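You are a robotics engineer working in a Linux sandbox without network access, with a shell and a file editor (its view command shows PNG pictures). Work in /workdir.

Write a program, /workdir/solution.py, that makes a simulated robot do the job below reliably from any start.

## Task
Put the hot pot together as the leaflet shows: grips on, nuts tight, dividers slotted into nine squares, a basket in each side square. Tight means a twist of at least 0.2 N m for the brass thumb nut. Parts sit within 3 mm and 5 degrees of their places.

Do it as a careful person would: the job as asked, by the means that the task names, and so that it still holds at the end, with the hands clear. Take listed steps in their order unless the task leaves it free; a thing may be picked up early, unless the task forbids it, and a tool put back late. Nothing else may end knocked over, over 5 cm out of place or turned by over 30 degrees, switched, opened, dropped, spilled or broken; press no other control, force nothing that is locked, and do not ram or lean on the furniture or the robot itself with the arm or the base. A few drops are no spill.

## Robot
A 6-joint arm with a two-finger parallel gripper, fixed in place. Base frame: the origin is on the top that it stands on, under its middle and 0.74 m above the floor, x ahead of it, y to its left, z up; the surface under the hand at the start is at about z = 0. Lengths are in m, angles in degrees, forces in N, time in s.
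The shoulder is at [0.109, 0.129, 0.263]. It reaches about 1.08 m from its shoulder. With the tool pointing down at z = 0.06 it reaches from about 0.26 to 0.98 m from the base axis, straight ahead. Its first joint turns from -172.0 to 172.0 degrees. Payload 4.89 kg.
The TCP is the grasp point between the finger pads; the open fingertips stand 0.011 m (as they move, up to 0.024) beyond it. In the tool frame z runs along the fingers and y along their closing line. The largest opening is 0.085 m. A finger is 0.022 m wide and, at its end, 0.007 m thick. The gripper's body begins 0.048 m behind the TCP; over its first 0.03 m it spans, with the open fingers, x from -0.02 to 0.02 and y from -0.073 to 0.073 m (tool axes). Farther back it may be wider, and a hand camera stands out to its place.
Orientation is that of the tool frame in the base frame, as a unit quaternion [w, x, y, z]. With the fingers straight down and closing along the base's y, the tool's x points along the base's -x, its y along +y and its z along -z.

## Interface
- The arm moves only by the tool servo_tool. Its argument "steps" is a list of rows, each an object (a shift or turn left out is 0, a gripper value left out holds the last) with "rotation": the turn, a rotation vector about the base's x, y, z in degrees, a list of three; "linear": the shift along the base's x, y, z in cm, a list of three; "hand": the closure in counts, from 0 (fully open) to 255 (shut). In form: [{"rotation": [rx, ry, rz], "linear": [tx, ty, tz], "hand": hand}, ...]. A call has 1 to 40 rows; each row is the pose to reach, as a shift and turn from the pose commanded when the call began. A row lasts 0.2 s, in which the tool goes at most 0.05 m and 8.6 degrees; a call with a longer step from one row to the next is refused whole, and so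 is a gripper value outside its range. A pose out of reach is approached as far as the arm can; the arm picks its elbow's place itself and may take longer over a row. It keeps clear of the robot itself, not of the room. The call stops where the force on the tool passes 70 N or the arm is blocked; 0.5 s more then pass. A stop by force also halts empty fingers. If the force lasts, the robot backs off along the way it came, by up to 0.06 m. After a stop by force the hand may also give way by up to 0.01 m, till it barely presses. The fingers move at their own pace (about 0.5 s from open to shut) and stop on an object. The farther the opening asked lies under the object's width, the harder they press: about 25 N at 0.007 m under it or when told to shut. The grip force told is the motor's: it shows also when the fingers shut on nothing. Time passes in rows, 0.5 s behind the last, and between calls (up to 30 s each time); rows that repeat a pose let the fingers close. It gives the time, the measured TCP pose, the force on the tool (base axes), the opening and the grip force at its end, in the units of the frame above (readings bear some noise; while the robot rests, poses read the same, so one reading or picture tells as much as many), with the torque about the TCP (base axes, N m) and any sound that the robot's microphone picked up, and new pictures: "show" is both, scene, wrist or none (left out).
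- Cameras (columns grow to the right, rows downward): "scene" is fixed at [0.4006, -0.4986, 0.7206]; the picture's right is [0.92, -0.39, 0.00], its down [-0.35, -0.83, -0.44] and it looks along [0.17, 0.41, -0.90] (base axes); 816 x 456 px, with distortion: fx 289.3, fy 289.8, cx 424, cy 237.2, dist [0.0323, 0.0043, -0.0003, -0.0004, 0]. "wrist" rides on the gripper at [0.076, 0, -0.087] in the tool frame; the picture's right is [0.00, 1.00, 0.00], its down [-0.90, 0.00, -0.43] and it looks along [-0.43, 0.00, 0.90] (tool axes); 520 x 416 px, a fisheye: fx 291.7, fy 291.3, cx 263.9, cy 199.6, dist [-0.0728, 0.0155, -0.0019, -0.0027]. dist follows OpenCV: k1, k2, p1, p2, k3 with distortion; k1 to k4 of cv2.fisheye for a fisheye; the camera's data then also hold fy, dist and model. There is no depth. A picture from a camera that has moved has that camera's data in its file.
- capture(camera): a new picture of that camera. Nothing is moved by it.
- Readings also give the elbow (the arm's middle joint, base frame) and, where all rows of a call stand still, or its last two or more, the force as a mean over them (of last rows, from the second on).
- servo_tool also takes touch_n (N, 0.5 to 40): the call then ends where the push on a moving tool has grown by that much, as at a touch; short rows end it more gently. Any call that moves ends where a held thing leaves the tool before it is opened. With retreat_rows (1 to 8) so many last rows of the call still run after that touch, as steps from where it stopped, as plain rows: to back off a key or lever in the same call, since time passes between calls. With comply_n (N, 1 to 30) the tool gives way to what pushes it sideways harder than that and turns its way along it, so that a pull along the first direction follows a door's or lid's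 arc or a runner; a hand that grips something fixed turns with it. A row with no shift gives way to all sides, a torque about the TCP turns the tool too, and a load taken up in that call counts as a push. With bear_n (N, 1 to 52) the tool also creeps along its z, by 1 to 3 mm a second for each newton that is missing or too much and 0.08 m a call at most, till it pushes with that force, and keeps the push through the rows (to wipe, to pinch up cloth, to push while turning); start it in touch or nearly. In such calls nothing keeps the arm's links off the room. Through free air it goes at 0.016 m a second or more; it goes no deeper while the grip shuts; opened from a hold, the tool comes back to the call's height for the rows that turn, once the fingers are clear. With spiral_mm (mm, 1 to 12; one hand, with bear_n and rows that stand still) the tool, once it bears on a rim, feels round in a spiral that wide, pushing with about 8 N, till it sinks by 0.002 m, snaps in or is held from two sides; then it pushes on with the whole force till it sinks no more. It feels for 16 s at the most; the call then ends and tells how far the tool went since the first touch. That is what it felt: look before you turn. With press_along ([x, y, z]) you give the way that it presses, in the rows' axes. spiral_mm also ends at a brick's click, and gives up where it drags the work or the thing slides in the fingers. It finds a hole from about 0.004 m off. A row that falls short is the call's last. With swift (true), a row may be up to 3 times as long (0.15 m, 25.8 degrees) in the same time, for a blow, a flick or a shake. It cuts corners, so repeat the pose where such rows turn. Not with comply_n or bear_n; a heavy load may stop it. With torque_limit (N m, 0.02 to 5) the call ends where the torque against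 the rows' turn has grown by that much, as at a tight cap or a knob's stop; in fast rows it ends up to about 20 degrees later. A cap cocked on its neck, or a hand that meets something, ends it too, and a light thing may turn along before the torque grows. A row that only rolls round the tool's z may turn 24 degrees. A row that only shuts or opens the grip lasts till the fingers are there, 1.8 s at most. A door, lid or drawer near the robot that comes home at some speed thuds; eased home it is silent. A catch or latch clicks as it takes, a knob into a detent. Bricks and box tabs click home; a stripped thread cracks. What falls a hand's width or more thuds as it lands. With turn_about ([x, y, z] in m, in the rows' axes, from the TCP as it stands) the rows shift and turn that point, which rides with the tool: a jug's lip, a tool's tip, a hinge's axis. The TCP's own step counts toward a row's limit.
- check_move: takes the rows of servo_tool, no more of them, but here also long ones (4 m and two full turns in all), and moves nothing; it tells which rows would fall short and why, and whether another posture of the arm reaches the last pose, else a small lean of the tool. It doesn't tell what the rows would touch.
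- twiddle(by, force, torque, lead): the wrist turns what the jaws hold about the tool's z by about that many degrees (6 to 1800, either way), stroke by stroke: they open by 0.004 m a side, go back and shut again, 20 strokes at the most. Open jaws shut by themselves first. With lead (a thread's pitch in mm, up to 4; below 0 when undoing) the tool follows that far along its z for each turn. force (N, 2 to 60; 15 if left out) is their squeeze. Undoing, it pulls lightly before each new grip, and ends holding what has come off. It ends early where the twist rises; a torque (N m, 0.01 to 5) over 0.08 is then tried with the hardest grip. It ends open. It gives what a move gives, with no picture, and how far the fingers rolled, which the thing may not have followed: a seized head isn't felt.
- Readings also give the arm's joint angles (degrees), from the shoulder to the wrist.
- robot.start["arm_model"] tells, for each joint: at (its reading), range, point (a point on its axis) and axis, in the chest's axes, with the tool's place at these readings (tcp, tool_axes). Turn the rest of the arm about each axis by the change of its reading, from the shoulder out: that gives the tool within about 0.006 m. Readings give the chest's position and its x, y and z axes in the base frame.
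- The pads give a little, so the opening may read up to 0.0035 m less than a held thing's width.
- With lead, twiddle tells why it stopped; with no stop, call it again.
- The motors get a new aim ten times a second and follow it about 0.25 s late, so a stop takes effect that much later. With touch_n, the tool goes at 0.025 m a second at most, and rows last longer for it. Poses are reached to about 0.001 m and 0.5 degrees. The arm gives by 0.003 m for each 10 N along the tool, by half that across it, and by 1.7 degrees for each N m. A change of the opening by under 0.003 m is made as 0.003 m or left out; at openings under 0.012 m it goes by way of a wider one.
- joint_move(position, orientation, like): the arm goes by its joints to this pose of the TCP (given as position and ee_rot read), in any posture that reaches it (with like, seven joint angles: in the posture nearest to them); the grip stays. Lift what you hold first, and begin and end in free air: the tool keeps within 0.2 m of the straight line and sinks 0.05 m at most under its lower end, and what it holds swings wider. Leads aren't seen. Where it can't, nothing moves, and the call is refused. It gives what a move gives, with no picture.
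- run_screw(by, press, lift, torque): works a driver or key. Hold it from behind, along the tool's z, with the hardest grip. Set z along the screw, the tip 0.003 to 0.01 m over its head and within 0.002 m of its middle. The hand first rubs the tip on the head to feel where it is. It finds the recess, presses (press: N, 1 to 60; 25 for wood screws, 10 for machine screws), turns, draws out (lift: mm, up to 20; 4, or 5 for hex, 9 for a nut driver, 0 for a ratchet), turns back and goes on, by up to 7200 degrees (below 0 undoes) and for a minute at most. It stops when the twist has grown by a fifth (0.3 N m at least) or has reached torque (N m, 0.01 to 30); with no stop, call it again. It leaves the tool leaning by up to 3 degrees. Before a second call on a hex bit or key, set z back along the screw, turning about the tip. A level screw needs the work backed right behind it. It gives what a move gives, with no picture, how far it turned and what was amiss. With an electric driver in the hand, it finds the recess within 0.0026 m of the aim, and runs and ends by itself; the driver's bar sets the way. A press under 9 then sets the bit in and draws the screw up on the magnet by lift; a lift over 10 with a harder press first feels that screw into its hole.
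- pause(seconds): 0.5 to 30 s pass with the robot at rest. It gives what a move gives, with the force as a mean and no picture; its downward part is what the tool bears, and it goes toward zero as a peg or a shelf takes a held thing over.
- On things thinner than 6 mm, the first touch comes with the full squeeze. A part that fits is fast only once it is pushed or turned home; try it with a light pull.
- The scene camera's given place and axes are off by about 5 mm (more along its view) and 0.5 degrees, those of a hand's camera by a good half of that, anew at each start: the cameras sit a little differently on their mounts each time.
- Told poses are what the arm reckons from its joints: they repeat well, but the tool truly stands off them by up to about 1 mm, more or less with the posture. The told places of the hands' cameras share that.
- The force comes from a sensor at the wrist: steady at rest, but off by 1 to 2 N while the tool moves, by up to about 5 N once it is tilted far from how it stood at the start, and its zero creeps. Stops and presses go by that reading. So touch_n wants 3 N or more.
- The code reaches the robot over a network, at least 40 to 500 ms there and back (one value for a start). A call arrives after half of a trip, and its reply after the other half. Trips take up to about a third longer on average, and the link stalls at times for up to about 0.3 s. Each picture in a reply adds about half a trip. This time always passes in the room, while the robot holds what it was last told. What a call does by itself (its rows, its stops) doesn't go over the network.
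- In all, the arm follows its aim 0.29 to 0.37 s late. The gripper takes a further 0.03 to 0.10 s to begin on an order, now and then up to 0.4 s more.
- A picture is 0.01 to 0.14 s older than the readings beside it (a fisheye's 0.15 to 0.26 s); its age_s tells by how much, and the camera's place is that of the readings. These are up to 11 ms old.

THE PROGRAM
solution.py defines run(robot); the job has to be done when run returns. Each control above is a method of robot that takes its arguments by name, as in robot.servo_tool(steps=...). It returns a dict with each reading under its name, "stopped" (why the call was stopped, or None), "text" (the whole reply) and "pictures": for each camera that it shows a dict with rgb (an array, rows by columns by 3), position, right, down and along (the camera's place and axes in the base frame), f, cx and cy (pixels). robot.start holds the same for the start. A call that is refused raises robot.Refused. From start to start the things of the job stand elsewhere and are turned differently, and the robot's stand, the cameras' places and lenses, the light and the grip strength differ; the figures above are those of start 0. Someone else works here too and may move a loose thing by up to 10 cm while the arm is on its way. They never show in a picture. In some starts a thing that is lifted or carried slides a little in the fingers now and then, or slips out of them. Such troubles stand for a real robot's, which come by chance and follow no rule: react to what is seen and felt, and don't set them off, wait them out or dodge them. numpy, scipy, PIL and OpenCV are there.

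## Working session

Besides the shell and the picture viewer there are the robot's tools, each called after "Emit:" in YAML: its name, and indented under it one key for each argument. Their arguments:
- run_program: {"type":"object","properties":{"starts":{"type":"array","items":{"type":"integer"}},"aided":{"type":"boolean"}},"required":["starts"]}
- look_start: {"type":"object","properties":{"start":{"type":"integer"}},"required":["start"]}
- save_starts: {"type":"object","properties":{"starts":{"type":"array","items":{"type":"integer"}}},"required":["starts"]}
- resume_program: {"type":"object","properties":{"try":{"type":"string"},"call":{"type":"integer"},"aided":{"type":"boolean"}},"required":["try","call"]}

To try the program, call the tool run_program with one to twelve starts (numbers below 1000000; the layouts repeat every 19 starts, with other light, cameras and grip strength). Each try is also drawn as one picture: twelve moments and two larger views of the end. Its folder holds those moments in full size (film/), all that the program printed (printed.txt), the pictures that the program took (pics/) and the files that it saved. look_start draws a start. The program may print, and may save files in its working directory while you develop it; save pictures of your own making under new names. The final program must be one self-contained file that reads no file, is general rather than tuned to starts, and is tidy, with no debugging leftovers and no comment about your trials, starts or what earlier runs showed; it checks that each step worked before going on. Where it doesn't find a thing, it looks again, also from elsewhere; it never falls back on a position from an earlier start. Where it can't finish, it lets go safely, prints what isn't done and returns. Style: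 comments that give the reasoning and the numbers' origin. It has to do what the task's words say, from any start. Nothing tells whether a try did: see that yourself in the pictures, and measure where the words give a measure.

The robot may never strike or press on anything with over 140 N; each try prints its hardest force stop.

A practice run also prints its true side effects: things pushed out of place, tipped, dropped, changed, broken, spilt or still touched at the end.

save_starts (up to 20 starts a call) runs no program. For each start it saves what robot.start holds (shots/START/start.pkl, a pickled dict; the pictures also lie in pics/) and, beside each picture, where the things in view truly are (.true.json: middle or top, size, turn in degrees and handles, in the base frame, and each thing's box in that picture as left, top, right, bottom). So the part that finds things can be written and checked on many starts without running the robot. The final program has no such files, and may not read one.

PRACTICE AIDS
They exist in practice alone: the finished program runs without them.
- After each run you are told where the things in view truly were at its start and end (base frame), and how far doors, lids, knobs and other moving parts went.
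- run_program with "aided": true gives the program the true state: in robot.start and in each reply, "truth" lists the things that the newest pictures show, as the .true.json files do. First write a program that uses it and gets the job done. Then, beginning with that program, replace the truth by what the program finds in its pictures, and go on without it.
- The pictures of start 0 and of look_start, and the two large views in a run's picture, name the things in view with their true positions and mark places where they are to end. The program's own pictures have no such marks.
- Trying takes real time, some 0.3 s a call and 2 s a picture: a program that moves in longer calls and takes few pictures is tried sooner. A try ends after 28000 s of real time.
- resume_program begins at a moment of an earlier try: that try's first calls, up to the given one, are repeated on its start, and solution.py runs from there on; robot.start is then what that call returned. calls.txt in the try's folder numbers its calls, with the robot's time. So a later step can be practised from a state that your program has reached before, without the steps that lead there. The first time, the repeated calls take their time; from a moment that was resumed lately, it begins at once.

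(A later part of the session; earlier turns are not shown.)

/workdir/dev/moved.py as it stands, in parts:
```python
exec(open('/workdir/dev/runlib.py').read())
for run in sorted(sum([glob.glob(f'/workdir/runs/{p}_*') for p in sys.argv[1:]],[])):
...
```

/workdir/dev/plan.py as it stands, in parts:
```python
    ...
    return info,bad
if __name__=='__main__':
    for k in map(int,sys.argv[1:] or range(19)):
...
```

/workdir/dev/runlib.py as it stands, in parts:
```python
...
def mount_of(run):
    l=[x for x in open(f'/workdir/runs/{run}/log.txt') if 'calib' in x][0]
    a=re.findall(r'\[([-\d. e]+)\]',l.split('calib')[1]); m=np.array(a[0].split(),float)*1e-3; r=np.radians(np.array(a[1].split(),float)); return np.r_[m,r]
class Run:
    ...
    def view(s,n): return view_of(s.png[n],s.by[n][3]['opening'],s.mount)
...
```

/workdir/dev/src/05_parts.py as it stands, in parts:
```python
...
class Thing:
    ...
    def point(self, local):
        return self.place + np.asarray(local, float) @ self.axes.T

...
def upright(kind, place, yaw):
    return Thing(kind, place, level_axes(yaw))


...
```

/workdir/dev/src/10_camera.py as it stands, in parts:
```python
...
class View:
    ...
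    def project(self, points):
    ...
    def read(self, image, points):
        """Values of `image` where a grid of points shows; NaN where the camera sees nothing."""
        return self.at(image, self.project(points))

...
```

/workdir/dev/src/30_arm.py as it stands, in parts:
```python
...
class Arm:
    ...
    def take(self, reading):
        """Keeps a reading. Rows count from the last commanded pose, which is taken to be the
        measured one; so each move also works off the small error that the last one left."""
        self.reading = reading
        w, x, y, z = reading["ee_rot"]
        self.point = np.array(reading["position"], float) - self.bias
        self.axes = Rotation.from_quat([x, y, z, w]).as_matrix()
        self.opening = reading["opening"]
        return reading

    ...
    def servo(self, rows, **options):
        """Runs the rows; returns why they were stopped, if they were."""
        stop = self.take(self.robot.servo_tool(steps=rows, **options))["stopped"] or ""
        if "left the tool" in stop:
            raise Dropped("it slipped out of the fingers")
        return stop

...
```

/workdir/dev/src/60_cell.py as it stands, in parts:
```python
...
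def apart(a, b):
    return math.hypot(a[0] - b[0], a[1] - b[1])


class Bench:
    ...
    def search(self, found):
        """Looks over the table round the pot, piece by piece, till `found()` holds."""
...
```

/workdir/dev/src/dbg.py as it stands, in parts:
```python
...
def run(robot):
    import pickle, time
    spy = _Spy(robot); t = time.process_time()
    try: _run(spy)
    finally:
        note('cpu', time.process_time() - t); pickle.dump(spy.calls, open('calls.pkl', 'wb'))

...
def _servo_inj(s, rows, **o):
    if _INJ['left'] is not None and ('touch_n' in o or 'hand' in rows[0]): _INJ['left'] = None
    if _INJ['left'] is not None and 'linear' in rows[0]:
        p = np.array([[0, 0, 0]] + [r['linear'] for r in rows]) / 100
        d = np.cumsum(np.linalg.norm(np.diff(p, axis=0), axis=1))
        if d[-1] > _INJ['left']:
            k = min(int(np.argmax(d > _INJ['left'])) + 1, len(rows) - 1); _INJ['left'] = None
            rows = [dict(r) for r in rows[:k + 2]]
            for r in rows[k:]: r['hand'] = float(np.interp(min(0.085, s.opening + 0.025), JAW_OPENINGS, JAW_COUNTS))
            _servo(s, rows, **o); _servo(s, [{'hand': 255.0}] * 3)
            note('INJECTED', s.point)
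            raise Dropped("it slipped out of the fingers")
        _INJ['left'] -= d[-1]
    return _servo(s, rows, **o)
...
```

Emit:
run_program:
  starts: [41,43,44,46,47,48,49,51,52,55]
  aided: true

```text
start 41: the program ran to its end; ended at 317 s after 150 calls; force stops 0; side effects: none; picture: runs/021_start41/film.png
truly, at the start (base frame, m): hot pot middle [0.303, -0.49, 0.042], turned -93.0 degrees; divider middle [0.279, -0.131, 0.039], turned -3.0 degrees; divider middle [0.277, -0.171, 0.039], turned -3.0 degrees; divider middle [0.275, -0.211, 0.039], turned -3.0 degrees; divider middle [0.273, -0.251, 0.039], turned -3.0 degrees; dipping basket middle [0.47, -0.878, 0.055], turned -160.0 degrees; dipping basket middle [0.059, -0.72, 0.055], turned 114.0 degrees; dipping basket middle [0.402, -0.712, 0.055], turned 48.0 degrees; dipping basket middle [0.224, -0.769, 0.055], turned 94.0 degrees; wooden grip middle [0.119, -0.596, 0.007], turned 59.0 degrees; wooden grip middle [0.338, -0.981, 0.007], turned -143.0 degrees; brass thumb nut middle [0.178, -0.88, 0.007], turned 33.0 degrees; brass thumb nut middle [0.358, -0.872, 0.007], turned 176.0 degrees
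truly, at the end (base frame, m): hot pot middle [0.303, -0.49, 0.042], turned -93.0 degrees; divider middle [0.279, -0.131, 0.039], turned -3.0 degrees; divider middle [0.277, -0.171, 0.039], turned -3.0 degrees; divider middle [0.275, -0.211, 0.039], turned -3.0 degrees; divider middle [0.273, -0.251, 0.039], turned -3.0 degrees; dipping basket middle [0.47, -0.878, 0.055], turned -160.0 degrees; dipping basket middle [0.059, -0.72, 0.055], turned 114.0 degrees; dipping basket middle [0.402, -0.711, 0.055], turned 45.0 degrees; dipping basket middle [0.135, -0.751, 0.027], turned 129.0 degrees; wooden grip middle [0.267, -0.433, 0.011], turned 79.0 degrees; wooden grip middle [0.338, -0.981, 0.007], turned -143.0 degrees; brass thumb nut middle [0.387, -0.452, 0.011], turned 67.0 degrees; brass thumb nut middle [0.358, -0.872, 0.007], turned 176.0 degrees; divider rack middle [0.276, -0.191, 0.014], turned -93.0 degrees; leaflet middle [0.583, -0.55, 0.133], turned -83.0 degrees

start 43: the program ran to its end; ended at 413 s after 193 calls; force stops 0; side effects: dip basket was dropped, not set down; divider was dropped, not set down; picture: runs/021_start43/film.png
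truly, at the start (base frame, m): hot pot middle [0.541, -0.202, 0.042], turned 27.0 degrees; divider middle [0.344, 0.094, 0.039], turned 50.0 degrees; divider middle [0.374, 0.068, 0.039], turned 50.0 degrees; divider middle [0.404, 0.042, 0.039], turned 50.0 degrees; divider middle [0.435, 0.016, 0.039], turned 50.0 degrees; dipping basket middle [0.643, -0.389, 0.055], turned 133.0 degrees; dipping basket middle [0.871, -0.219, 0.055], turned -169.0 degrees; dipping basket middle [0.549, -0.556, 0.055], turned 23.0 degrees; dipping basket middle [0.671, -0.493, 0.055], turned -6.0 degrees; wooden grip middle [0.893, -0.333, 0.007], turned -90.0 degrees; wooden grip middle [0.773, -0.312, 0.007], turned 123.0 degrees; brass thumb nut middle [0.791, -0.522, 0.007], turned -145.0 degrees; brass thumb nut middle [0.692, -0.338, 0.007], turned 13.0 degrees; leaflet middle [0.741, 0.037, 0.133], turned -46.0 degrees
truly, at the end (base frame, m): hot pot middle [0.541, -0.202, 0.042], turned 27.0 degrees; divider middle [0.502, -0.081, 0.028], turned 33.0 degrees; divider middle [0.374, 0.068, 0.039], turned 49.0 degrees; divider middle [0.404, 0.042, 0.039], turned 49.0 degrees; divider middle [0.435, 0.016, 0.039], turned 49.0 degrees; dipping basket middle [0.643, -0.389, 0.055], turned 133.0 degrees; dipping basket middle [0.871, -0.219, 0.055], turned -169.0 degrees; dipping basket middle [0.476, -0.334, 0.027], turned 63.0 degrees; dipping basket middle [0.762, -0.549, 0.027], turned -128.0 degrees; wooden grip middle [0.893, -0.333, 0.007], turned -90.0 degrees; wooden grip middle [0.721, -0.182, 0.007], turned 151.0 degrees; brass thumb nut middle [0.791, -0.522, 0.007], turned -145.0 degrees; brass thumb nut middle [0.693, -0.311, 0.007], turned 21.0 degrees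; leaflet middle [0.741, 0.037, 0.133], turned -46.0 degrees

start 44: the program ran to its end; ended at 555 s after 249 calls; force stops 0; side effects: none; picture: runs/021_start44/film.png
truly, at the start (base frame, m): hot pot middle [0.319, -0.536, 0.042], turned -78.0 degrees; divider middle [0.298, -0.18, 0.039], turned 19.0 degrees; divider middle [0.311, -0.218, 0.039], turned 19.0 degrees; divider middle [0.325, -0.256, 0.039], turned 19.0 degrees; divider middle [0.338, -0.294, 0.039], turned 19.0 degrees; dipping basket middle [0.091, -0.549, 0.055], turned -34.0 degrees; dipping basket middle [0.329, -0.817, 0.055], turned -67.0 degrees; dipping basket middle [0.28, -0.935, 0.055], turned -144.0 degrees; dipping basket middle [0.4, -0.945, 0.055], turned 0.0 degrees; wooden grip middle [0.106, -0.729, 0.007], turned 89.0 degrees; wooden grip middle [0.474, -0.826, 0.007], turned 64.0 degrees; brass thumb nut middle [0.207, -0.965, 0.007], turned -5.0 degrees; brass thumb nut middle [0.037, -0.797, 0.007], turned 76.0 degrees
truly, at the end (base frame, m): hot pot middle [0.319, -0.536, 0.042], turned -78.0 degrees; divider middle [0.354, -0.527, 0.033], turned -78.0 degrees; divider middle [0.284, -0.543, 0.033], turned 102.0 degrees; divider middle [0.311, -0.5, 0.033], turned 13.0 degrees; divider middle [0.34, -0.527, 0.066], turned 18.0 degrees; dipping basket middle [0.202, -0.571, 0.104], turned -49.0 degrees; dipping basket middle [0.302, -0.469, 0.059], turned -61.0 degrees; dipping basket middle [0.281, -0.926, 0.055], turned -154.0 degrees; dipping basket middle [0.4, -0.945, 0.055], turned 0.0 degrees; wooden grip middle [0.117, -0.717, 0.007], turned 76.0 degrees; wooden grip middle [0.474, -0.826, 0.007], turned 64.0 degrees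; brass thumb nut middle [0.207, -0.965, 0.007], turned -5.0 degrees; brass thumb nut middle [0.293, -0.47, 0.02], turned 75.0 degrees; divider rack middle [0.318, -0.238, 0.014], turned -70.0 degrees; leaflet middle [0.593, -0.556, 0.133], turned -94.0 degrees

start 46: the program ran to its end; ended at 523 s after 225 calls; force stops 0; side effects: none; picture: runs/021_start46/film.png
truly, at the start (base frame, m): hot pot middle [0.515, -0.179, 0.042], turned 40.0 degrees; divider middle [0.358, 0.134, 0.039], turned 52.0 degrees; divider middle [0.389, 0.109, 0.039], turned 52.0 degrees; divider middle [0.421, 0.085, 0.039], turned 52.0 degrees; divider middle [0.452, 0.06, 0.039], turned 52.0 degrees; dipping basket middle [0.715, -0.346, 0.055], turned -134.0 degrees; dipping basket middle [0.803, -0.452, 0.055], turned -124.0 degrees; dipping basket middle [0.575, -0.417, 0.055], turned -144.0 degrees; dipping basket middle [0.915, -0.453, 0.055], turned 145.0 degrees; wooden grip middle [0.747, -0.244, 0.007], turned -55.0 degrees; wooden grip middle [0.864, -0.352, 0.007], turned 44.0 degrees; brass thumb nut middle [0.902, -0.294, 0.007], turned -160.0 degrees; brass thumb nut middle [0.802, -0.167, 0.007], turned -60.0 degrees; divider rack middle [0.405, 0.097, 0.014], turned -38.0 degrees; leaflet middle [0.824, 0.025, 0.133], turned -45.0 degrees
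truly, at the end (base frame, m): hot pot middle [0.515, -0.179, 0.042], turned 40.0 degrees; divider middle [0.492, -0.152, 0.033], turned 40.0 degrees; divider middle [0.539, -0.206, 0.033], turned 40.0 degrees; divider middle [0.474, -0.038, 0.001], turned 18.0 degrees; divider middle [0.451, 0.061, 0.039], turned 52.0 degrees; dipping basket middle [0.778, -0.278, 0.027], turned -44.0 degrees; dipping basket middle [0.458, -0.224, 0.059], turned -127.0 degrees; dipping basket middle [0.575, -0.417, 0.055], turned -144.0 degrees; dipping basket middle [0.915, -0.453, 0.055], turned 145.0 degrees; wooden grip middle [0.747, -0.244, 0.007], turned -55.0 degrees; wooden grip middle [0.864, -0.352, 0.007], turned 44.0 degrees; brass thumb nut middle [0.715, -0.206, 0.007], turned -149.0 degrees; brass thumb nut middle [0.802, -0.167, 0.007], turned -60.0 degrees; leaflet middle [0.824, 0.025, 0.133], turned -45.0 degrees; divider rack middle [0.405, 0.097, 0.014], turned -38.0 degrees

start 47: the program ran to its end; ended at 439 s after 187 calls; force stops 0; side effects: none; picture: runs/021_start47/film.png
truly, at the start (base frame, m): hot pot middle [0.532, -0.15, 0.042], turned -40.0 degrees; divider middle [0.316, 0.155, 0.039], turned 43.0 degrees; divider middle [0.344, 0.126, 0.039], turned 43.0 degrees; divider middle [0.371, 0.097, 0.039], turned 43.0 degrees; divider middle [0.399, 0.068, 0.039], turned 43.0 degrees; dipping basket middle [0.74, -0.397, 0.055], turned -170.0 degrees; dipping basket middle [0.671, -0.476, 0.055], turned -138.0 degrees; dipping basket middle [0.974, -0.349, 0.055], turned 170.0 degrees; dipping basket middle [0.816, -0.457, 0.055], turned 142.0 degrees; wooden grip middle [0.408, -0.305, 0.007], turned -92.0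 degrees; wooden grip middle [0.651, -0.333, 0.007], turned 131.0 degrees; brass thumb nut middle [0.752, -0.231, 0.007], turned 129.0 degrees; brass thumb nut middle [0.938, -0.476, 0.007], turned -110.0 degrees; leaflet middle [0.744, 0.002, 0.133], turned -46.0 degrees; divider rack middle [0.357, 0.112, 0.014], turned -47.0 degrees
truly, at the end (base frame, m): hot pot middle [0.532, -0.15, 0.042], turned -40.0 degrees; divider middle [0.316, 0.157, 0.039], turned 43.0 degrees; divider middle [0.344, 0.126, 0.039], turned 43.0 degrees; divider middle [0.371, 0.097, 0.039], turned 43.0 degrees; divider middle [0.399, 0.068, 0.039], turned 43.0 degrees; dipping basket middle [0.782, -0.449, 0.046], turned -152.0 degrees; dipping basket middle [0.672, -0.568, 0.027], turned -179.0 degrees; dipping basket middle [0.974, -0.349, 0.055], turned 170.0 degrees; dipping basket middle [0.82, -0.458, 0.055], turned 143.0 degrees; wooden grip middle [0.466, -0.119, 0.011], turned -37.0 degrees; wooden grip middle [0.651, -0.333, 0.007], turned 131.0 degrees; brass thumb nut middle [0.667, -0.173, 0.007], turned 148.0 degrees; brass thumb nut middle [0.938, -0.476, 0.007], turned -110.0 degrees; leaflet middle [0.744, 0.002, 0.133], turned -46.0 degrees; divider rack middle [0.357, 0.112, 0.014], turned -47.0 degrees

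start 48: the program ran to its end; ended at 441 s after 175 calls; force stops 0; side effects: dip basket was dropped, not set down; dip basket was dropped, not set down; divider was dropped, not set down; picture: runs/021_start48/film.png
truly, at the start (base frame, m): hot pot middle [0.564, -0.165, 0.042], turned -117.0 degrees; divider middle [0.327, 0.089, 0.039], turned 83.0 degrees; divider middle [0.366, 0.085, 0.039], turned 83.0 degrees; divider middle [0.406, 0.08, 0.039], turned 83.0 degrees; divider middle [0.446, 0.075, 0.039], turned 83.0 degrees; dipping basket middle [0.598, -0.507, 0.055], turned -2.0 degrees; dipping basket middle [0.762, -0.635, 0.055], turned -25.0 degrees; dipping basket middle [0.921, -0.305, 0.055], turned 56.0 degrees; dipping basket middle [0.731, -0.294, 0.055], turned -20.0 degrees; wooden grip middle [0.82, -0.244, 0.007], turned -172.0 degrees; wooden grip middle [0.714, -0.439, 0.007], turned 34.0 degrees; brass thumb nut middle [1.004, -0.384, 0.007], turned -78.0 degrees; brass thumb nut middle [0.843, -0.343, 0.007], turned -155.0 degrees
truly, at the end (base frame, m):

start 49: the program ran to its end; ended at 577 s after 238 calls; force stops 0; side effects: none; picture: runs/021_start49/film.png
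truly, at the start (base frame, m): hot pot middle [0.561, -0.169, 0.042], turned 59.0 degrees; divider middle [0.328, 0.05, 0.039], turned 53.0 degrees; divider middle [0.36, 0.026, 0.039], turned 53.0 degrees; divider middle [0.392, 0.002, 0.039], turned 53.0 degrees; divider middle [0.424, -0.022, 0.039], turned 53.0 degrees; dipping basket middle [0.718, -0.61, 0.055], turned -124.0 degrees; dipping basket middle [0.793, -0.442, 0.055], turned 141.0 degrees; dipping basket middle [0.81, -0.301, 0.055], turned -34.0 degrees; dipping basket middle [0.588, -0.446, 0.055], turned -49.0 degrees; wooden grip middle [0.981, -0.302, 0.007], turned -32.0 degrees; wooden grip middle [0.871, -0.363, 0.007], turned 175.0 degrees; brass thumb nut middle [0.866, -0.465, 0.007], turned 89.0 degrees; brass thumb nut middle [0.648, -0.347, 0.007], turned 48.0 degrees; divider rack middle [0.376, 0.014, 0.014], turned -37.0 degrees
truly, at the end (base frame, m): hot pot middle [0.562, -0.169, 0.042], turned 59.0 degrees; divider middle [0.531, -0.151, 0.033], turned 59.0 degrees; divider middle [0.593, -0.187, 0.033], turned 59.0 degrees; divider middle [0.581, -0.139, 0.033], turned -31.0 degrees; divider middle [0.544, -0.2, 0.033], turned 149.0 degrees; dipping basket middle [0.718, -0.61, 0.055], turned -124.0 degrees; dipping basket middle [0.71, -0.199, 0.055], turned 146.0 degrees; dipping basket middle [0.88, -0.254, 0.027], turned -104.0 degrees; dipping basket middle [0.576, -0.319, 0.055], turned -40.0 degrees; wooden grip middle [0.981, -0.302, 0.007], turned -32.0 degrees; wooden grip middle [0.931, -0.394, 0.007], turned 178.0 degrees; brass thumb nut middle [0.866, -0.465, 0.007], turned 89.0 degrees; brass thumb nut middle [0.673, -0.089, 0.007], turned -169.0 degrees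; leaflet middle [0.82, -0.005, 0.133], turned -46.0 degrees; divider rack middle [0.376, 0.014, 0.014], turned -37.0 degrees

start 51: the program ran to its end; ended at 407 s after 178 calls; force stops 0; side effects: none; picture: runs/021_start51/film.png
truly, at the start (base frame, m): hot pot middle [0.309, -0.487, 0.042], turned -174.0 degrees; divider middle [0.261, -0.105, 0.039], turned 24.0 degrees; divider middle [0.277, -0.142, 0.039], turned 24.0 degrees; divider middle [0.294, -0.178, 0.039], turned 24.0 degrees; divider middle [0.31, -0.215, 0.039], turned 24.0 degrees; dipping basket middle [0.288, -0.782, 0.055], turned 91.0 degrees; dipping basket middle [0.149, -0.704, 0.055], turned -44.0 degrees; dipping basket middle [0.297, -0.683, 0.055], turned 116.0 degrees; dipping basket middle [0.388, -0.908, 0.055], turned -175.0 degrees; wooden grip middle [0.196, -0.841, 0.007], turned 37.0 degrees; wooden grip middle [0.492, -0.836, 0.007], turned -4.0 degrees; brass thumb nut middle [0.485, -0.715, 0.007], turned 93.0 degrees; brass thumb nut middle [0.39, -0.678, 0.007], turned 154.0 degrees; divider rack middle [0.285, -0.16, 0.014], turned -66.0 degrees; leaflet middle [0.612, -0.395, 0.133], turned -87.0 degrees
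truly, at the end (base frame, m): hot pot middle [0.309, -0.487, 0.042], turned -174.0 degrees; divider middle [0.266, -0.105, 0.049], turned 26.0 degrees; divider middle [0.277, -0.141, 0.039], turned 24.0 degrees; divider middle [0.293, -0.178, 0.039], turned 24.0 degrees; divider middle [0.31, -0.214, 0.039], turned 24.0 degrees; dipping basket middle [0.429, -0.742, 0.027], turned -13.0 degrees; dipping basket middle [0.149, -0.704, 0.055], turned -44.0 degrees; dipping basket middle [0.312, -0.516, 0.059], turned 119.0 degrees; dipping basket middle [0.388, -0.908, 0.055], turned -175.0 degrees; wooden grip middle [0.478, -0.49, 0.007], turned 1.0 degrees; wooden grip middle [0.492, -0.836, 0.007], turned -4.0 degrees; brass thumb nut middle [0.485, -0.715, 0.007], turned 93.0 degrees; brass thumb nut middle [0.391, -0.678, 0.007], turned 154.0 degrees; leaflet middle [0.612, -0.395, 0.133], turned -87.0 degrees

start 52: the program ran to its end; ended at 603 s after 263 calls; force stops 0; side effects: divider was dropped, not set down; dip basket was dropped, not set down; dip basket was dropped, not set down; dip basket was dropped, not set down; picture: runs/021_start52/film.png
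truly, at the start (base frame, m): hot pot middle [0.606, 0.189, 0.042], turned -136.0 degrees; divider middle [0.805, 0.515, 0.039], turned -21.0 degrees; divider middle [0.791, 0.477, 0.039], turned -21.0 degrees; divider middle [0.777, 0.44, 0.039], turned -21.0 degrees; divider middle [0.762, 0.402, 0.039], turned -21.0 degrees; dipping basket middle [0.467, 0.33, 0.055], turned -132.0 degrees; dipping basket middle [0.551, -0.178, 0.055], turned 119.0 degrees; dipping basket middle [0.558, -0.074, 0.055], turned 42.0 degrees; dipping basket middle [0.311, -0.12, 0.055], turned 56.0 degrees; wooden grip middle [0.267, -0.236, 0.007], turned -122.0 degrees; wooden grip middle [0.406, 0.012, 0.007], turned -141.0 degrees; brass thumb nut middle [0.258, 0.155, 0.007], turned 161.0 degrees; brass thumb nut middle [0.488, 0.023, 0.007], turned 99.0 degrees
truly, at the end (base frame, m): hot pot middle [0.606, 0.188, 0.042], turned -136.0 degrees; divider middle [0.581, 0.214, 0.033], turned -136.0 degrees; divider middle [0.631, 0.163, 0.033], turned -136.0 degrees; divider middle [0.632, 0.214, 0.033], turned -45.0 degrees; divider middle [0.714, 0.321, 0.029], turned -33.0 degrees; dipping basket middle [0.467, 0.33, 0.055], turned -132.0 degrees; dipping basket middle [0.623, 0.119, 0.03], turned 115.0 degrees; dipping basket middle [0.563, 0.142, 0.059], turned 87.0 degrees; dipping basket middle [0.59, -0.037, 0.056], turned -102.0 degrees; wooden grip middle [0.461, -0.188, 0.007], turned -50.0 degrees; wooden grip middle [0.406, 0.012, 0.007], turned -141.0 degrees; brass thumb nut middle [0.629, 0.283, 0.011], turned 163.0 degrees; brass thumb nut middle [0.488, 0.023, 0.007], turned 99.0 degrees; divider rack middle [0.783, 0.458, 0.014], turned -111.0 degrees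; leaflet middle [0.812, 0.052, 0.133], turned -136.0 degrees

start 55: the program ran to its end; ended at 525 s after 226 calls; force stops 0; side effects: none; picture: runs/021_start55/film.png
truly, at the start (base frame, m): hot pot middle [0.305, -0.45, 0.042], turned -90.0 degrees; divider middle [0.41, -0.084, 0.039], turned -13.0 degrees; divider middle [0.402, -0.123, 0.039], turned -13.0 degrees; divider middle [0.393, -0.162, 0.039], turned -13.0 degrees; divider middle [0.384, -0.201, 0.039], turned -13.0 degrees; dipping basket middle [0.46, -0.578, 0.055], turned 1.0 degrees; dipping basket middle [0.459, -0.842, 0.055], turned -35.0 degrees; dipping basket middle [0.135, -0.514, 0.055], turned -48.0 degrees; dipping basket middle [0.211, -0.785, 0.055], turned -65.0 degrees; wooden grip middle [0.324, -0.758, 0.007], turned 76.0 degrees; wooden grip middle [0.366, -0.949, 0.007], turned -68.0 degrees; brass thumb nut middle [0.305, -0.849, 0.007], turned 55.0 degrees; brass thumb nut middle [0.106, -0.799, 0.007], turned 121.0 degrees; divider rack middle [0.397, -0.143, 0.014], turned -103.0 degrees; leaflet middle [0.612, -0.466, 0.133], turned -92.0 degrees
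truly, at the end (base frame, m): hot pot middle [0.305, -0.45, 0.042], turned -90.0 degrees; divider middle [0.27, -0.451, 0.033], turned -90.0 degrees; divider middle [0.341, -0.45, 0.033], turned -90.0 degrees; divider middle [0.393, -0.162, 0.039], turned -12.0 degrees; divider middle [0.332, -0.405, 0.067], turned -3.0 degrees; dipping basket middle [0.229, -0.524, 0.074], turned 161.0 degrees; dipping basket middle [0.459, -0.842, 0.055], turned -35.0 degrees; dipping basket middle [0.14, -0.497, 0.055], turned -67.0 degrees; dipping basket middle [0.29, -0.416, 0.121], turned -57.0 degrees; wooden grip middle [0.289, -0.36, 0.043], turned 86.0 degrees; wooden grip middle [0.366, -0.949, 0.007], turned -68.0 degrees; brass thumb nut middle [0.305, -0.849, 0.007], turned 55.0 degrees; brass thumb nut middle [0.22, -0.662, 0.007], turned 132.0 degrees; leaflet middle [0.612, -0.466, 0.133], turned -92.0 degrees
```

```bash
cd /workdir; cat > dev/drops.py <<'E'
exec(open('/workdir/dev/runlib.py').read())
NAME={'divider':'divider','basket':'dipping basket','grip':'wooden grip','nut':'brass thumb nut'}
def drops(pattern):
    out=[]
    for d in sorted(glob.glob(f'/workdir/runs/{pattern}')):
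        r=Run(os.path.basename(d)); L=open(d+'/log.txt').read().split('\n')
        for i,l in enumerate(L):
            m=re.search(r'DROP (\w+)((?: \d+)*)',l)
            if not m: continue
            kind=m[1]; ns=list(map(int,m[2].split()))
            g=[x for x in L[:i] if ' grasp ' in x][-1]; gn=int(g[1:].split()[0])
            stop=[x for x in L[:i] if 'INJECTED' in x or 'left the tool' in x][-1]; sn=int(stop[1:].split()[0])
            before=[t for n in r.png if n<gn for t in r.by[n][3].get('truth',[]) if t['name']==NAME[kind]]
            now=[t for n in ns for t in r.by[n][3].get('truth',[]) if t['name']==NAME[kind]]
            gp=np.array(r.by[gn][3]['position'])
            new=[t for t in now if not any(np.linalg.norm(np.subtract(t['centre'],b['centre']))<0.006 for b in before)]
            new=new or sorted(now,key=lambda t:np.linalg.norm(np.subtract(t['centre'],gp)))[:1]
            out.append(dict(run=r,kind=kind,ns=ns,true=new[0] if new else None,stop=np.array(r.by[sn][3]['position']),real='left the' in stop,sn=sn))
    return out
if __name__=='__main__':
    D=drops(sys.argv[1])
    for kind in NAME:
        for i,d in enumerate(D):
            if d['kind']==kind:
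                t=d['true']; print(i,d['run'].run[4:],kind,d['ns'],'real' if d['real'] else '',t and (t['foot_top_z'],t['tilt'],round(apart(t['centre'],d['stop']),3)),round(d['stop'][2],2))
E
python3 dev/drops.py '021_*'; grep -h "TROUBLE\|END" runs/021_*/log.txt | cut -c1-150
```

```text
4 start43 divider [48, 50, 53, 55]  ([0.0, 0.055], 19, 0.055) 0.19
10 start44 divider [114, 117, 119, 121]  ([0.059, 0.073], 90, 0.042) 0.19
16 start46 divider [92, 94, 97, 99]  ([0.0, 0.002], 90, 0.036) 0.19
21 start47 divider [55, 57, 60, 62]  ([0.01, 0.068], 5, 0.002) 0.18
26 start48 divider [53, 55, 57, 60]  ([0.0, 0.013], 101, 0.049) 0.19
35 start51 divider [47, 49, 52, 54]  ([0.005, 0.093], 8, 0.066) 0.19
39 start52 divider [112, 115, 117, 119] real ([0.0, 0.057], 169, 0.088) 0.19
45 start55 divider [85, 87, 89, 91]  ([0.06, 0.074], 88, 0.033) 0.16
0 start41 basket [48, 50, 52, 54]  ([-0.01, 0.065], 90, 0.215) 0.24
1 start41 basket [68, 71, 73, 75]  ([0.0, 0.11], 0, 0.0) 0.21
5 start43 basket [73, 75, 77, 80]  ([-0.01, 0.064], 90, 0.102) 0.21
6 start43 basket [99, 101, 103, 105]  ([0.0, 0.11], 0, 0.079) 0.24
7 start43 basket [132, 135, 137, 139]  ([-0.004, 0.058], 90, 0.051) 0.24
11 start44 basket [139, 141, 143, 146]  ([0.004, 0.114], 0, 0.006) 0.19
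12 start44 basket [165, 167, 169, 171]  ([0.046, 0.161], 66, 0.05) 0.19
13 start44 basket [189, 193, 195, 197] real ([0.0, 0.11], 0, 0.084) 0.24
17 start46 basket [120, 122, 124, 127] real ([0.0, 0.11], 0, 0.002) 0.21
18 start46 basket [147, 149, 151, 153]  ([0.0, 0.055], 90, 0.092) 0.21
19 start46 basket [172, 175, 177, 179]  ([0.004, 0.114], 0, 0.003) 0.19
22 start47 basket [82, 84, 86, 89] real ([-0.01, 0.065], 90, 0.092) 0.22
23 start47 basket [107, 109, 111, 113] real ([-0.009, 0.101], 66, 0.149) 0.24
27 start48 basket [75, 77, 79, 81]  ([-0.006, 0.061], 90, 0.231) 0.24
28 start48 basket [100, 103, 105, 107]  ([0.004, 0.114], 0, 0.004) 0.19
31 start49 basket [142, 145, 147, 149]  ([0.0, 0.11], 0, 0.11) 0.24
32 start49 basket [168, 170, 173, 175]  ([0.0, 0.11], 0, 0.088) 0.24
33 start49 basket [194, 196, 198, 201]  ([-0.008, 0.062], 90, 0.133) 0.24
36 start51 basket [76, 78, 80, 83]  ([-0.006, 0.061], 90, 0.147) 0.22
37 start51 basket [102, 104, 106, 108]  ([0.004, 0.114], 0, 0.073) 0.24
40 start52 basket [138, 140, 143, 145]  ([-0.004, 0.064], 91, 0.1) 0.29
41 start52 basket [177, 179, 181, 184]  ([0.0, 0.11], 0, 0.244) 0.24
42 start52 basket [205, 207, 209, 212]  ([0.004, 0.114], 0, 0.01) 0.19
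46 start55 basket [114, 117, 119, 121]  ([0.064, 0.178], 3, 0.042) 0.21
47 start55 basket [141, 143, 147, 149]  ([0.0, 0.11], 0, 0.017) 0.21
48 start55 basket [168, 170, 172, 175]  ([0.026, 0.121], 100, 0.076) 0.19
2 start41 grip [118, 120, 123, 125]  ([0.004, 0.018], 0, 0.053) 0.16
8 start43 grip [160, 163, 165, 167]  ([0.0, 0.014], 0, 0.067) 0.14
14 start44 grip [216, 218, 221, 223]  ([0.0, 0.014], 0, 0.033) 0.16
24 start47 grip [156, 158, 161, 163]  ([0.004, 0.018], 180, 0.046) 0.16
29 start48 grip [151, 153, 155, 158]  None 0.16
38 start51 grip [151, 153, 155, 158]  ([0.0, 0.014], 0, 0.03) 0.12
43 start52 grip [231, 233, 235, 237]  ([0.0, 0.014], 0, 0.045) 0.16
49 start55 grip [194, 196, 198, 200]  ([0.004, 0.083], 114, 0.058) 0.14
3 start41 nut [144, 146, 148, 150]  ([0.004, 0.018], 0, 0.122) 0.16
9 start43 nut [186, 188, 191, 193]  ([0.0, 0.014], 0, 0.065) 0.16
15 start44 nut [242, 244, 246, 249]  ([0.002, 0.038], 90, 0.078) 0.14
20 start46 nut [219, 221, 223, 225]  ([0.0, 0.014], 0, 0.15) 0.13
25 start47 nut [180, 182, 184, 187]  ([0.0, 0.014], 0, 0.073) 0.16
30 start48 nut []  None 0.14
34 start49 nut [231, 234, 236, 238]  ([0.0, 0.014], 180, 0.057) 0.14
44 start52 nut [256, 258, 261, 263]  ([0.004, 0.018], 0, 0.072) 0.16
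50 start55 nut [219, 222, 224, 226]  ([0.0, 0.014], 0, 0.086) 0.16
[27 67.0] TROUBLE a move ended early: out of reach
[99 208.2] TROUBLE no basket was seen plainly enough to take it
[200 468.9] TROUBLE no grip was seen plainly enough to take it
[137 322.3] TROUBLE no basket was seen plainly enough to take it
[131 327.6] TROUBLE no basket was seen plainly enough to take it
[212 516.7] TROUBLE the jaws shut to 0.0 mm, which is no grip
[132 303.6] TROUBLE no basket was seen plainly enough to take it
[178 406.7] TROUBLE no nut was seen plainly enough to take it
```

```bash
cd /workdir; python3 - <<'E'
exec(open('/workdir/dev/drops.py').read().split("if __name__")[0])
D=drops('021_*')
ims=[]
for i in (4,10,16,26,35,39,45,21):
    d=D[i]
    for n in d['ns'][0:3:2]:
        im=d['run'].img(n)[:300,40:480].copy(); cv2.putText(im,str(i),(5,290),0,0.8,(0,255,255),2); ims.append(im)
cv2.imwrite('v/a.png',np.vstack([np.hstack(ims[k:k+4]) for k in range(0,16,4)]))
E
grep -A3 -B3 "out of reach" runs/021_start41/log.txt | cut -c1-200
```

```text
[25 58.0] spot nut ((0.99 0.359 -0.872 0) (0.96 0.179 -0.878 0))
[25 58.0] spot basket ((0.97 0.403 -0.714 0) (0.96 0.223 -0.772 0) (0.95 0.469 -0.878 0) (0.9 0.057 -0.722 0))
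[25 58.0] rack rack[279.1,-166.2,0.0 yaw 0.00 tilt 0.0,0.0]
[27 67.0] TROUBLE a move ended early: out of reach
[29 72.5] spot grip ((0.98 0.119 -0.598 144))
[29 72.5] spot nut ((0.99 0.179 -0.88 0))
[29 72.5] spot basket ((1 0.225 -0.77 0) (0.98 0.059 -0.722 0))
```

View /workdir/v/a.png

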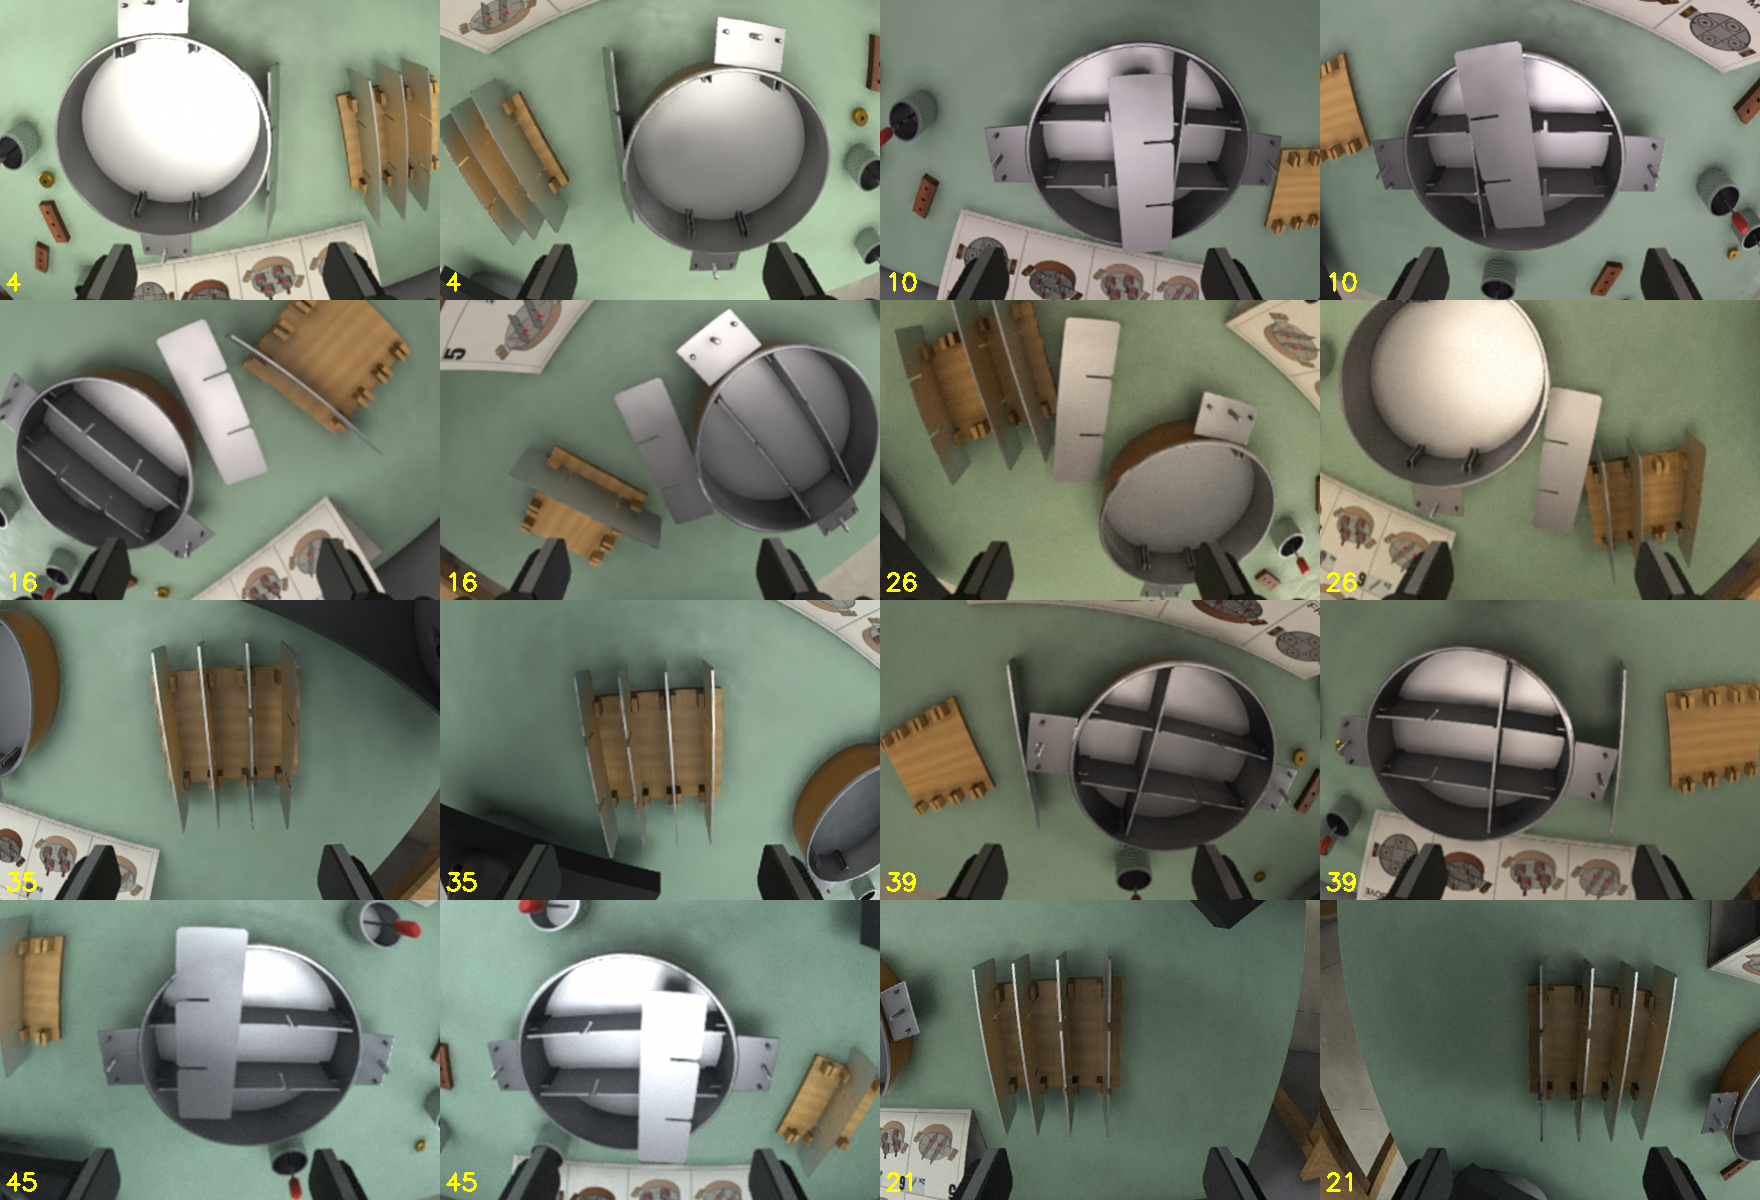

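```bash
cd /workdir; python3 - <<'E'
exec(open('/workdir/dev/drops.py').read().split("if __name__")[0])
D=drops('021_*')
ims=[]
def crop(d,n,h=60):
    v=d['run'].view(n); u=v.project(np.array(d['true']['centre'])).astype(int)
    im=cv2.copyMakeBorder(cv2.imread(d['run'].png[n]),200,200,200,200,0)[u[1]+200-h:u[1]+200+h,u[0]+200-h:u[0]+200+h]
    return cv2.resize(im,(240,240),interpolation=cv2.INTER_CUBIC)
for i,h in ((24,60),(2,60),(34,24),(25,24),(44,24),(12,80),(48,80),(23,80),(46,80),(40,80)):
    for n in D[i]['ns'][1:4:2]:
        im=crop(D[i],n,h); cv2.putText(im,str(i),(5,230),0,0.7,(0,255,255),2); ims.append(im)
top=np.vstack([np.hstack(ims[k:k+5]) for k in range(0,20,5)])
d=D[39]; r=d['run']; t=[t for n in d['ns'] for t in r.by[n][3]['truth'] if 'rack' in t['name']][0]; print(t)
rack=upright('rack',t['centre'][:2]+[0],t['yaw']+90)
g=np.arange(-0.096,0.096,0.0004); x,y=np.meshgrid(g,-g)
best=sorted(r.png,key=lambda n:apart(r.view(n).place,rack.place) if n>=d['ns'][0] else 9)[:1]+[d['ns'][0]]
side=[]
for n in best:
    v=r.view(n); print(n,((v.place-rack.place)@rack.axes).round(3))
    im=cv2.remap(cv2.imread(r.png[n]),v.project(rack.point(np.stack([x,y,x*0+0.028],-1))).astype(np.float32),None,cv2.INTER_CUBIC)
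    for k in range(-8,9,2): cv2.line(im,(240+k*25,0),(240+k*25,8),(0,255,255)); cv2.line(im,(0,240+k*25),(8,240+k*25),(0,255,255))
    side.append(im[:480,:480])
cv2.imwrite('v/a.png',np.hstack([top,np.vstack(side)]))
E
```

```text
{'name': 'divider rack', 'centre': [0.783, 0.458, 0.014], 'size': [0.16, 0.14, 0.028], 'yaw': -111.0, 'tilt': 0, 'foot_top_z': [0.0, 0.028]}
261 [-0.029 -0.047  0.321]
112 [ 0.092 -0.274  0.321]
```

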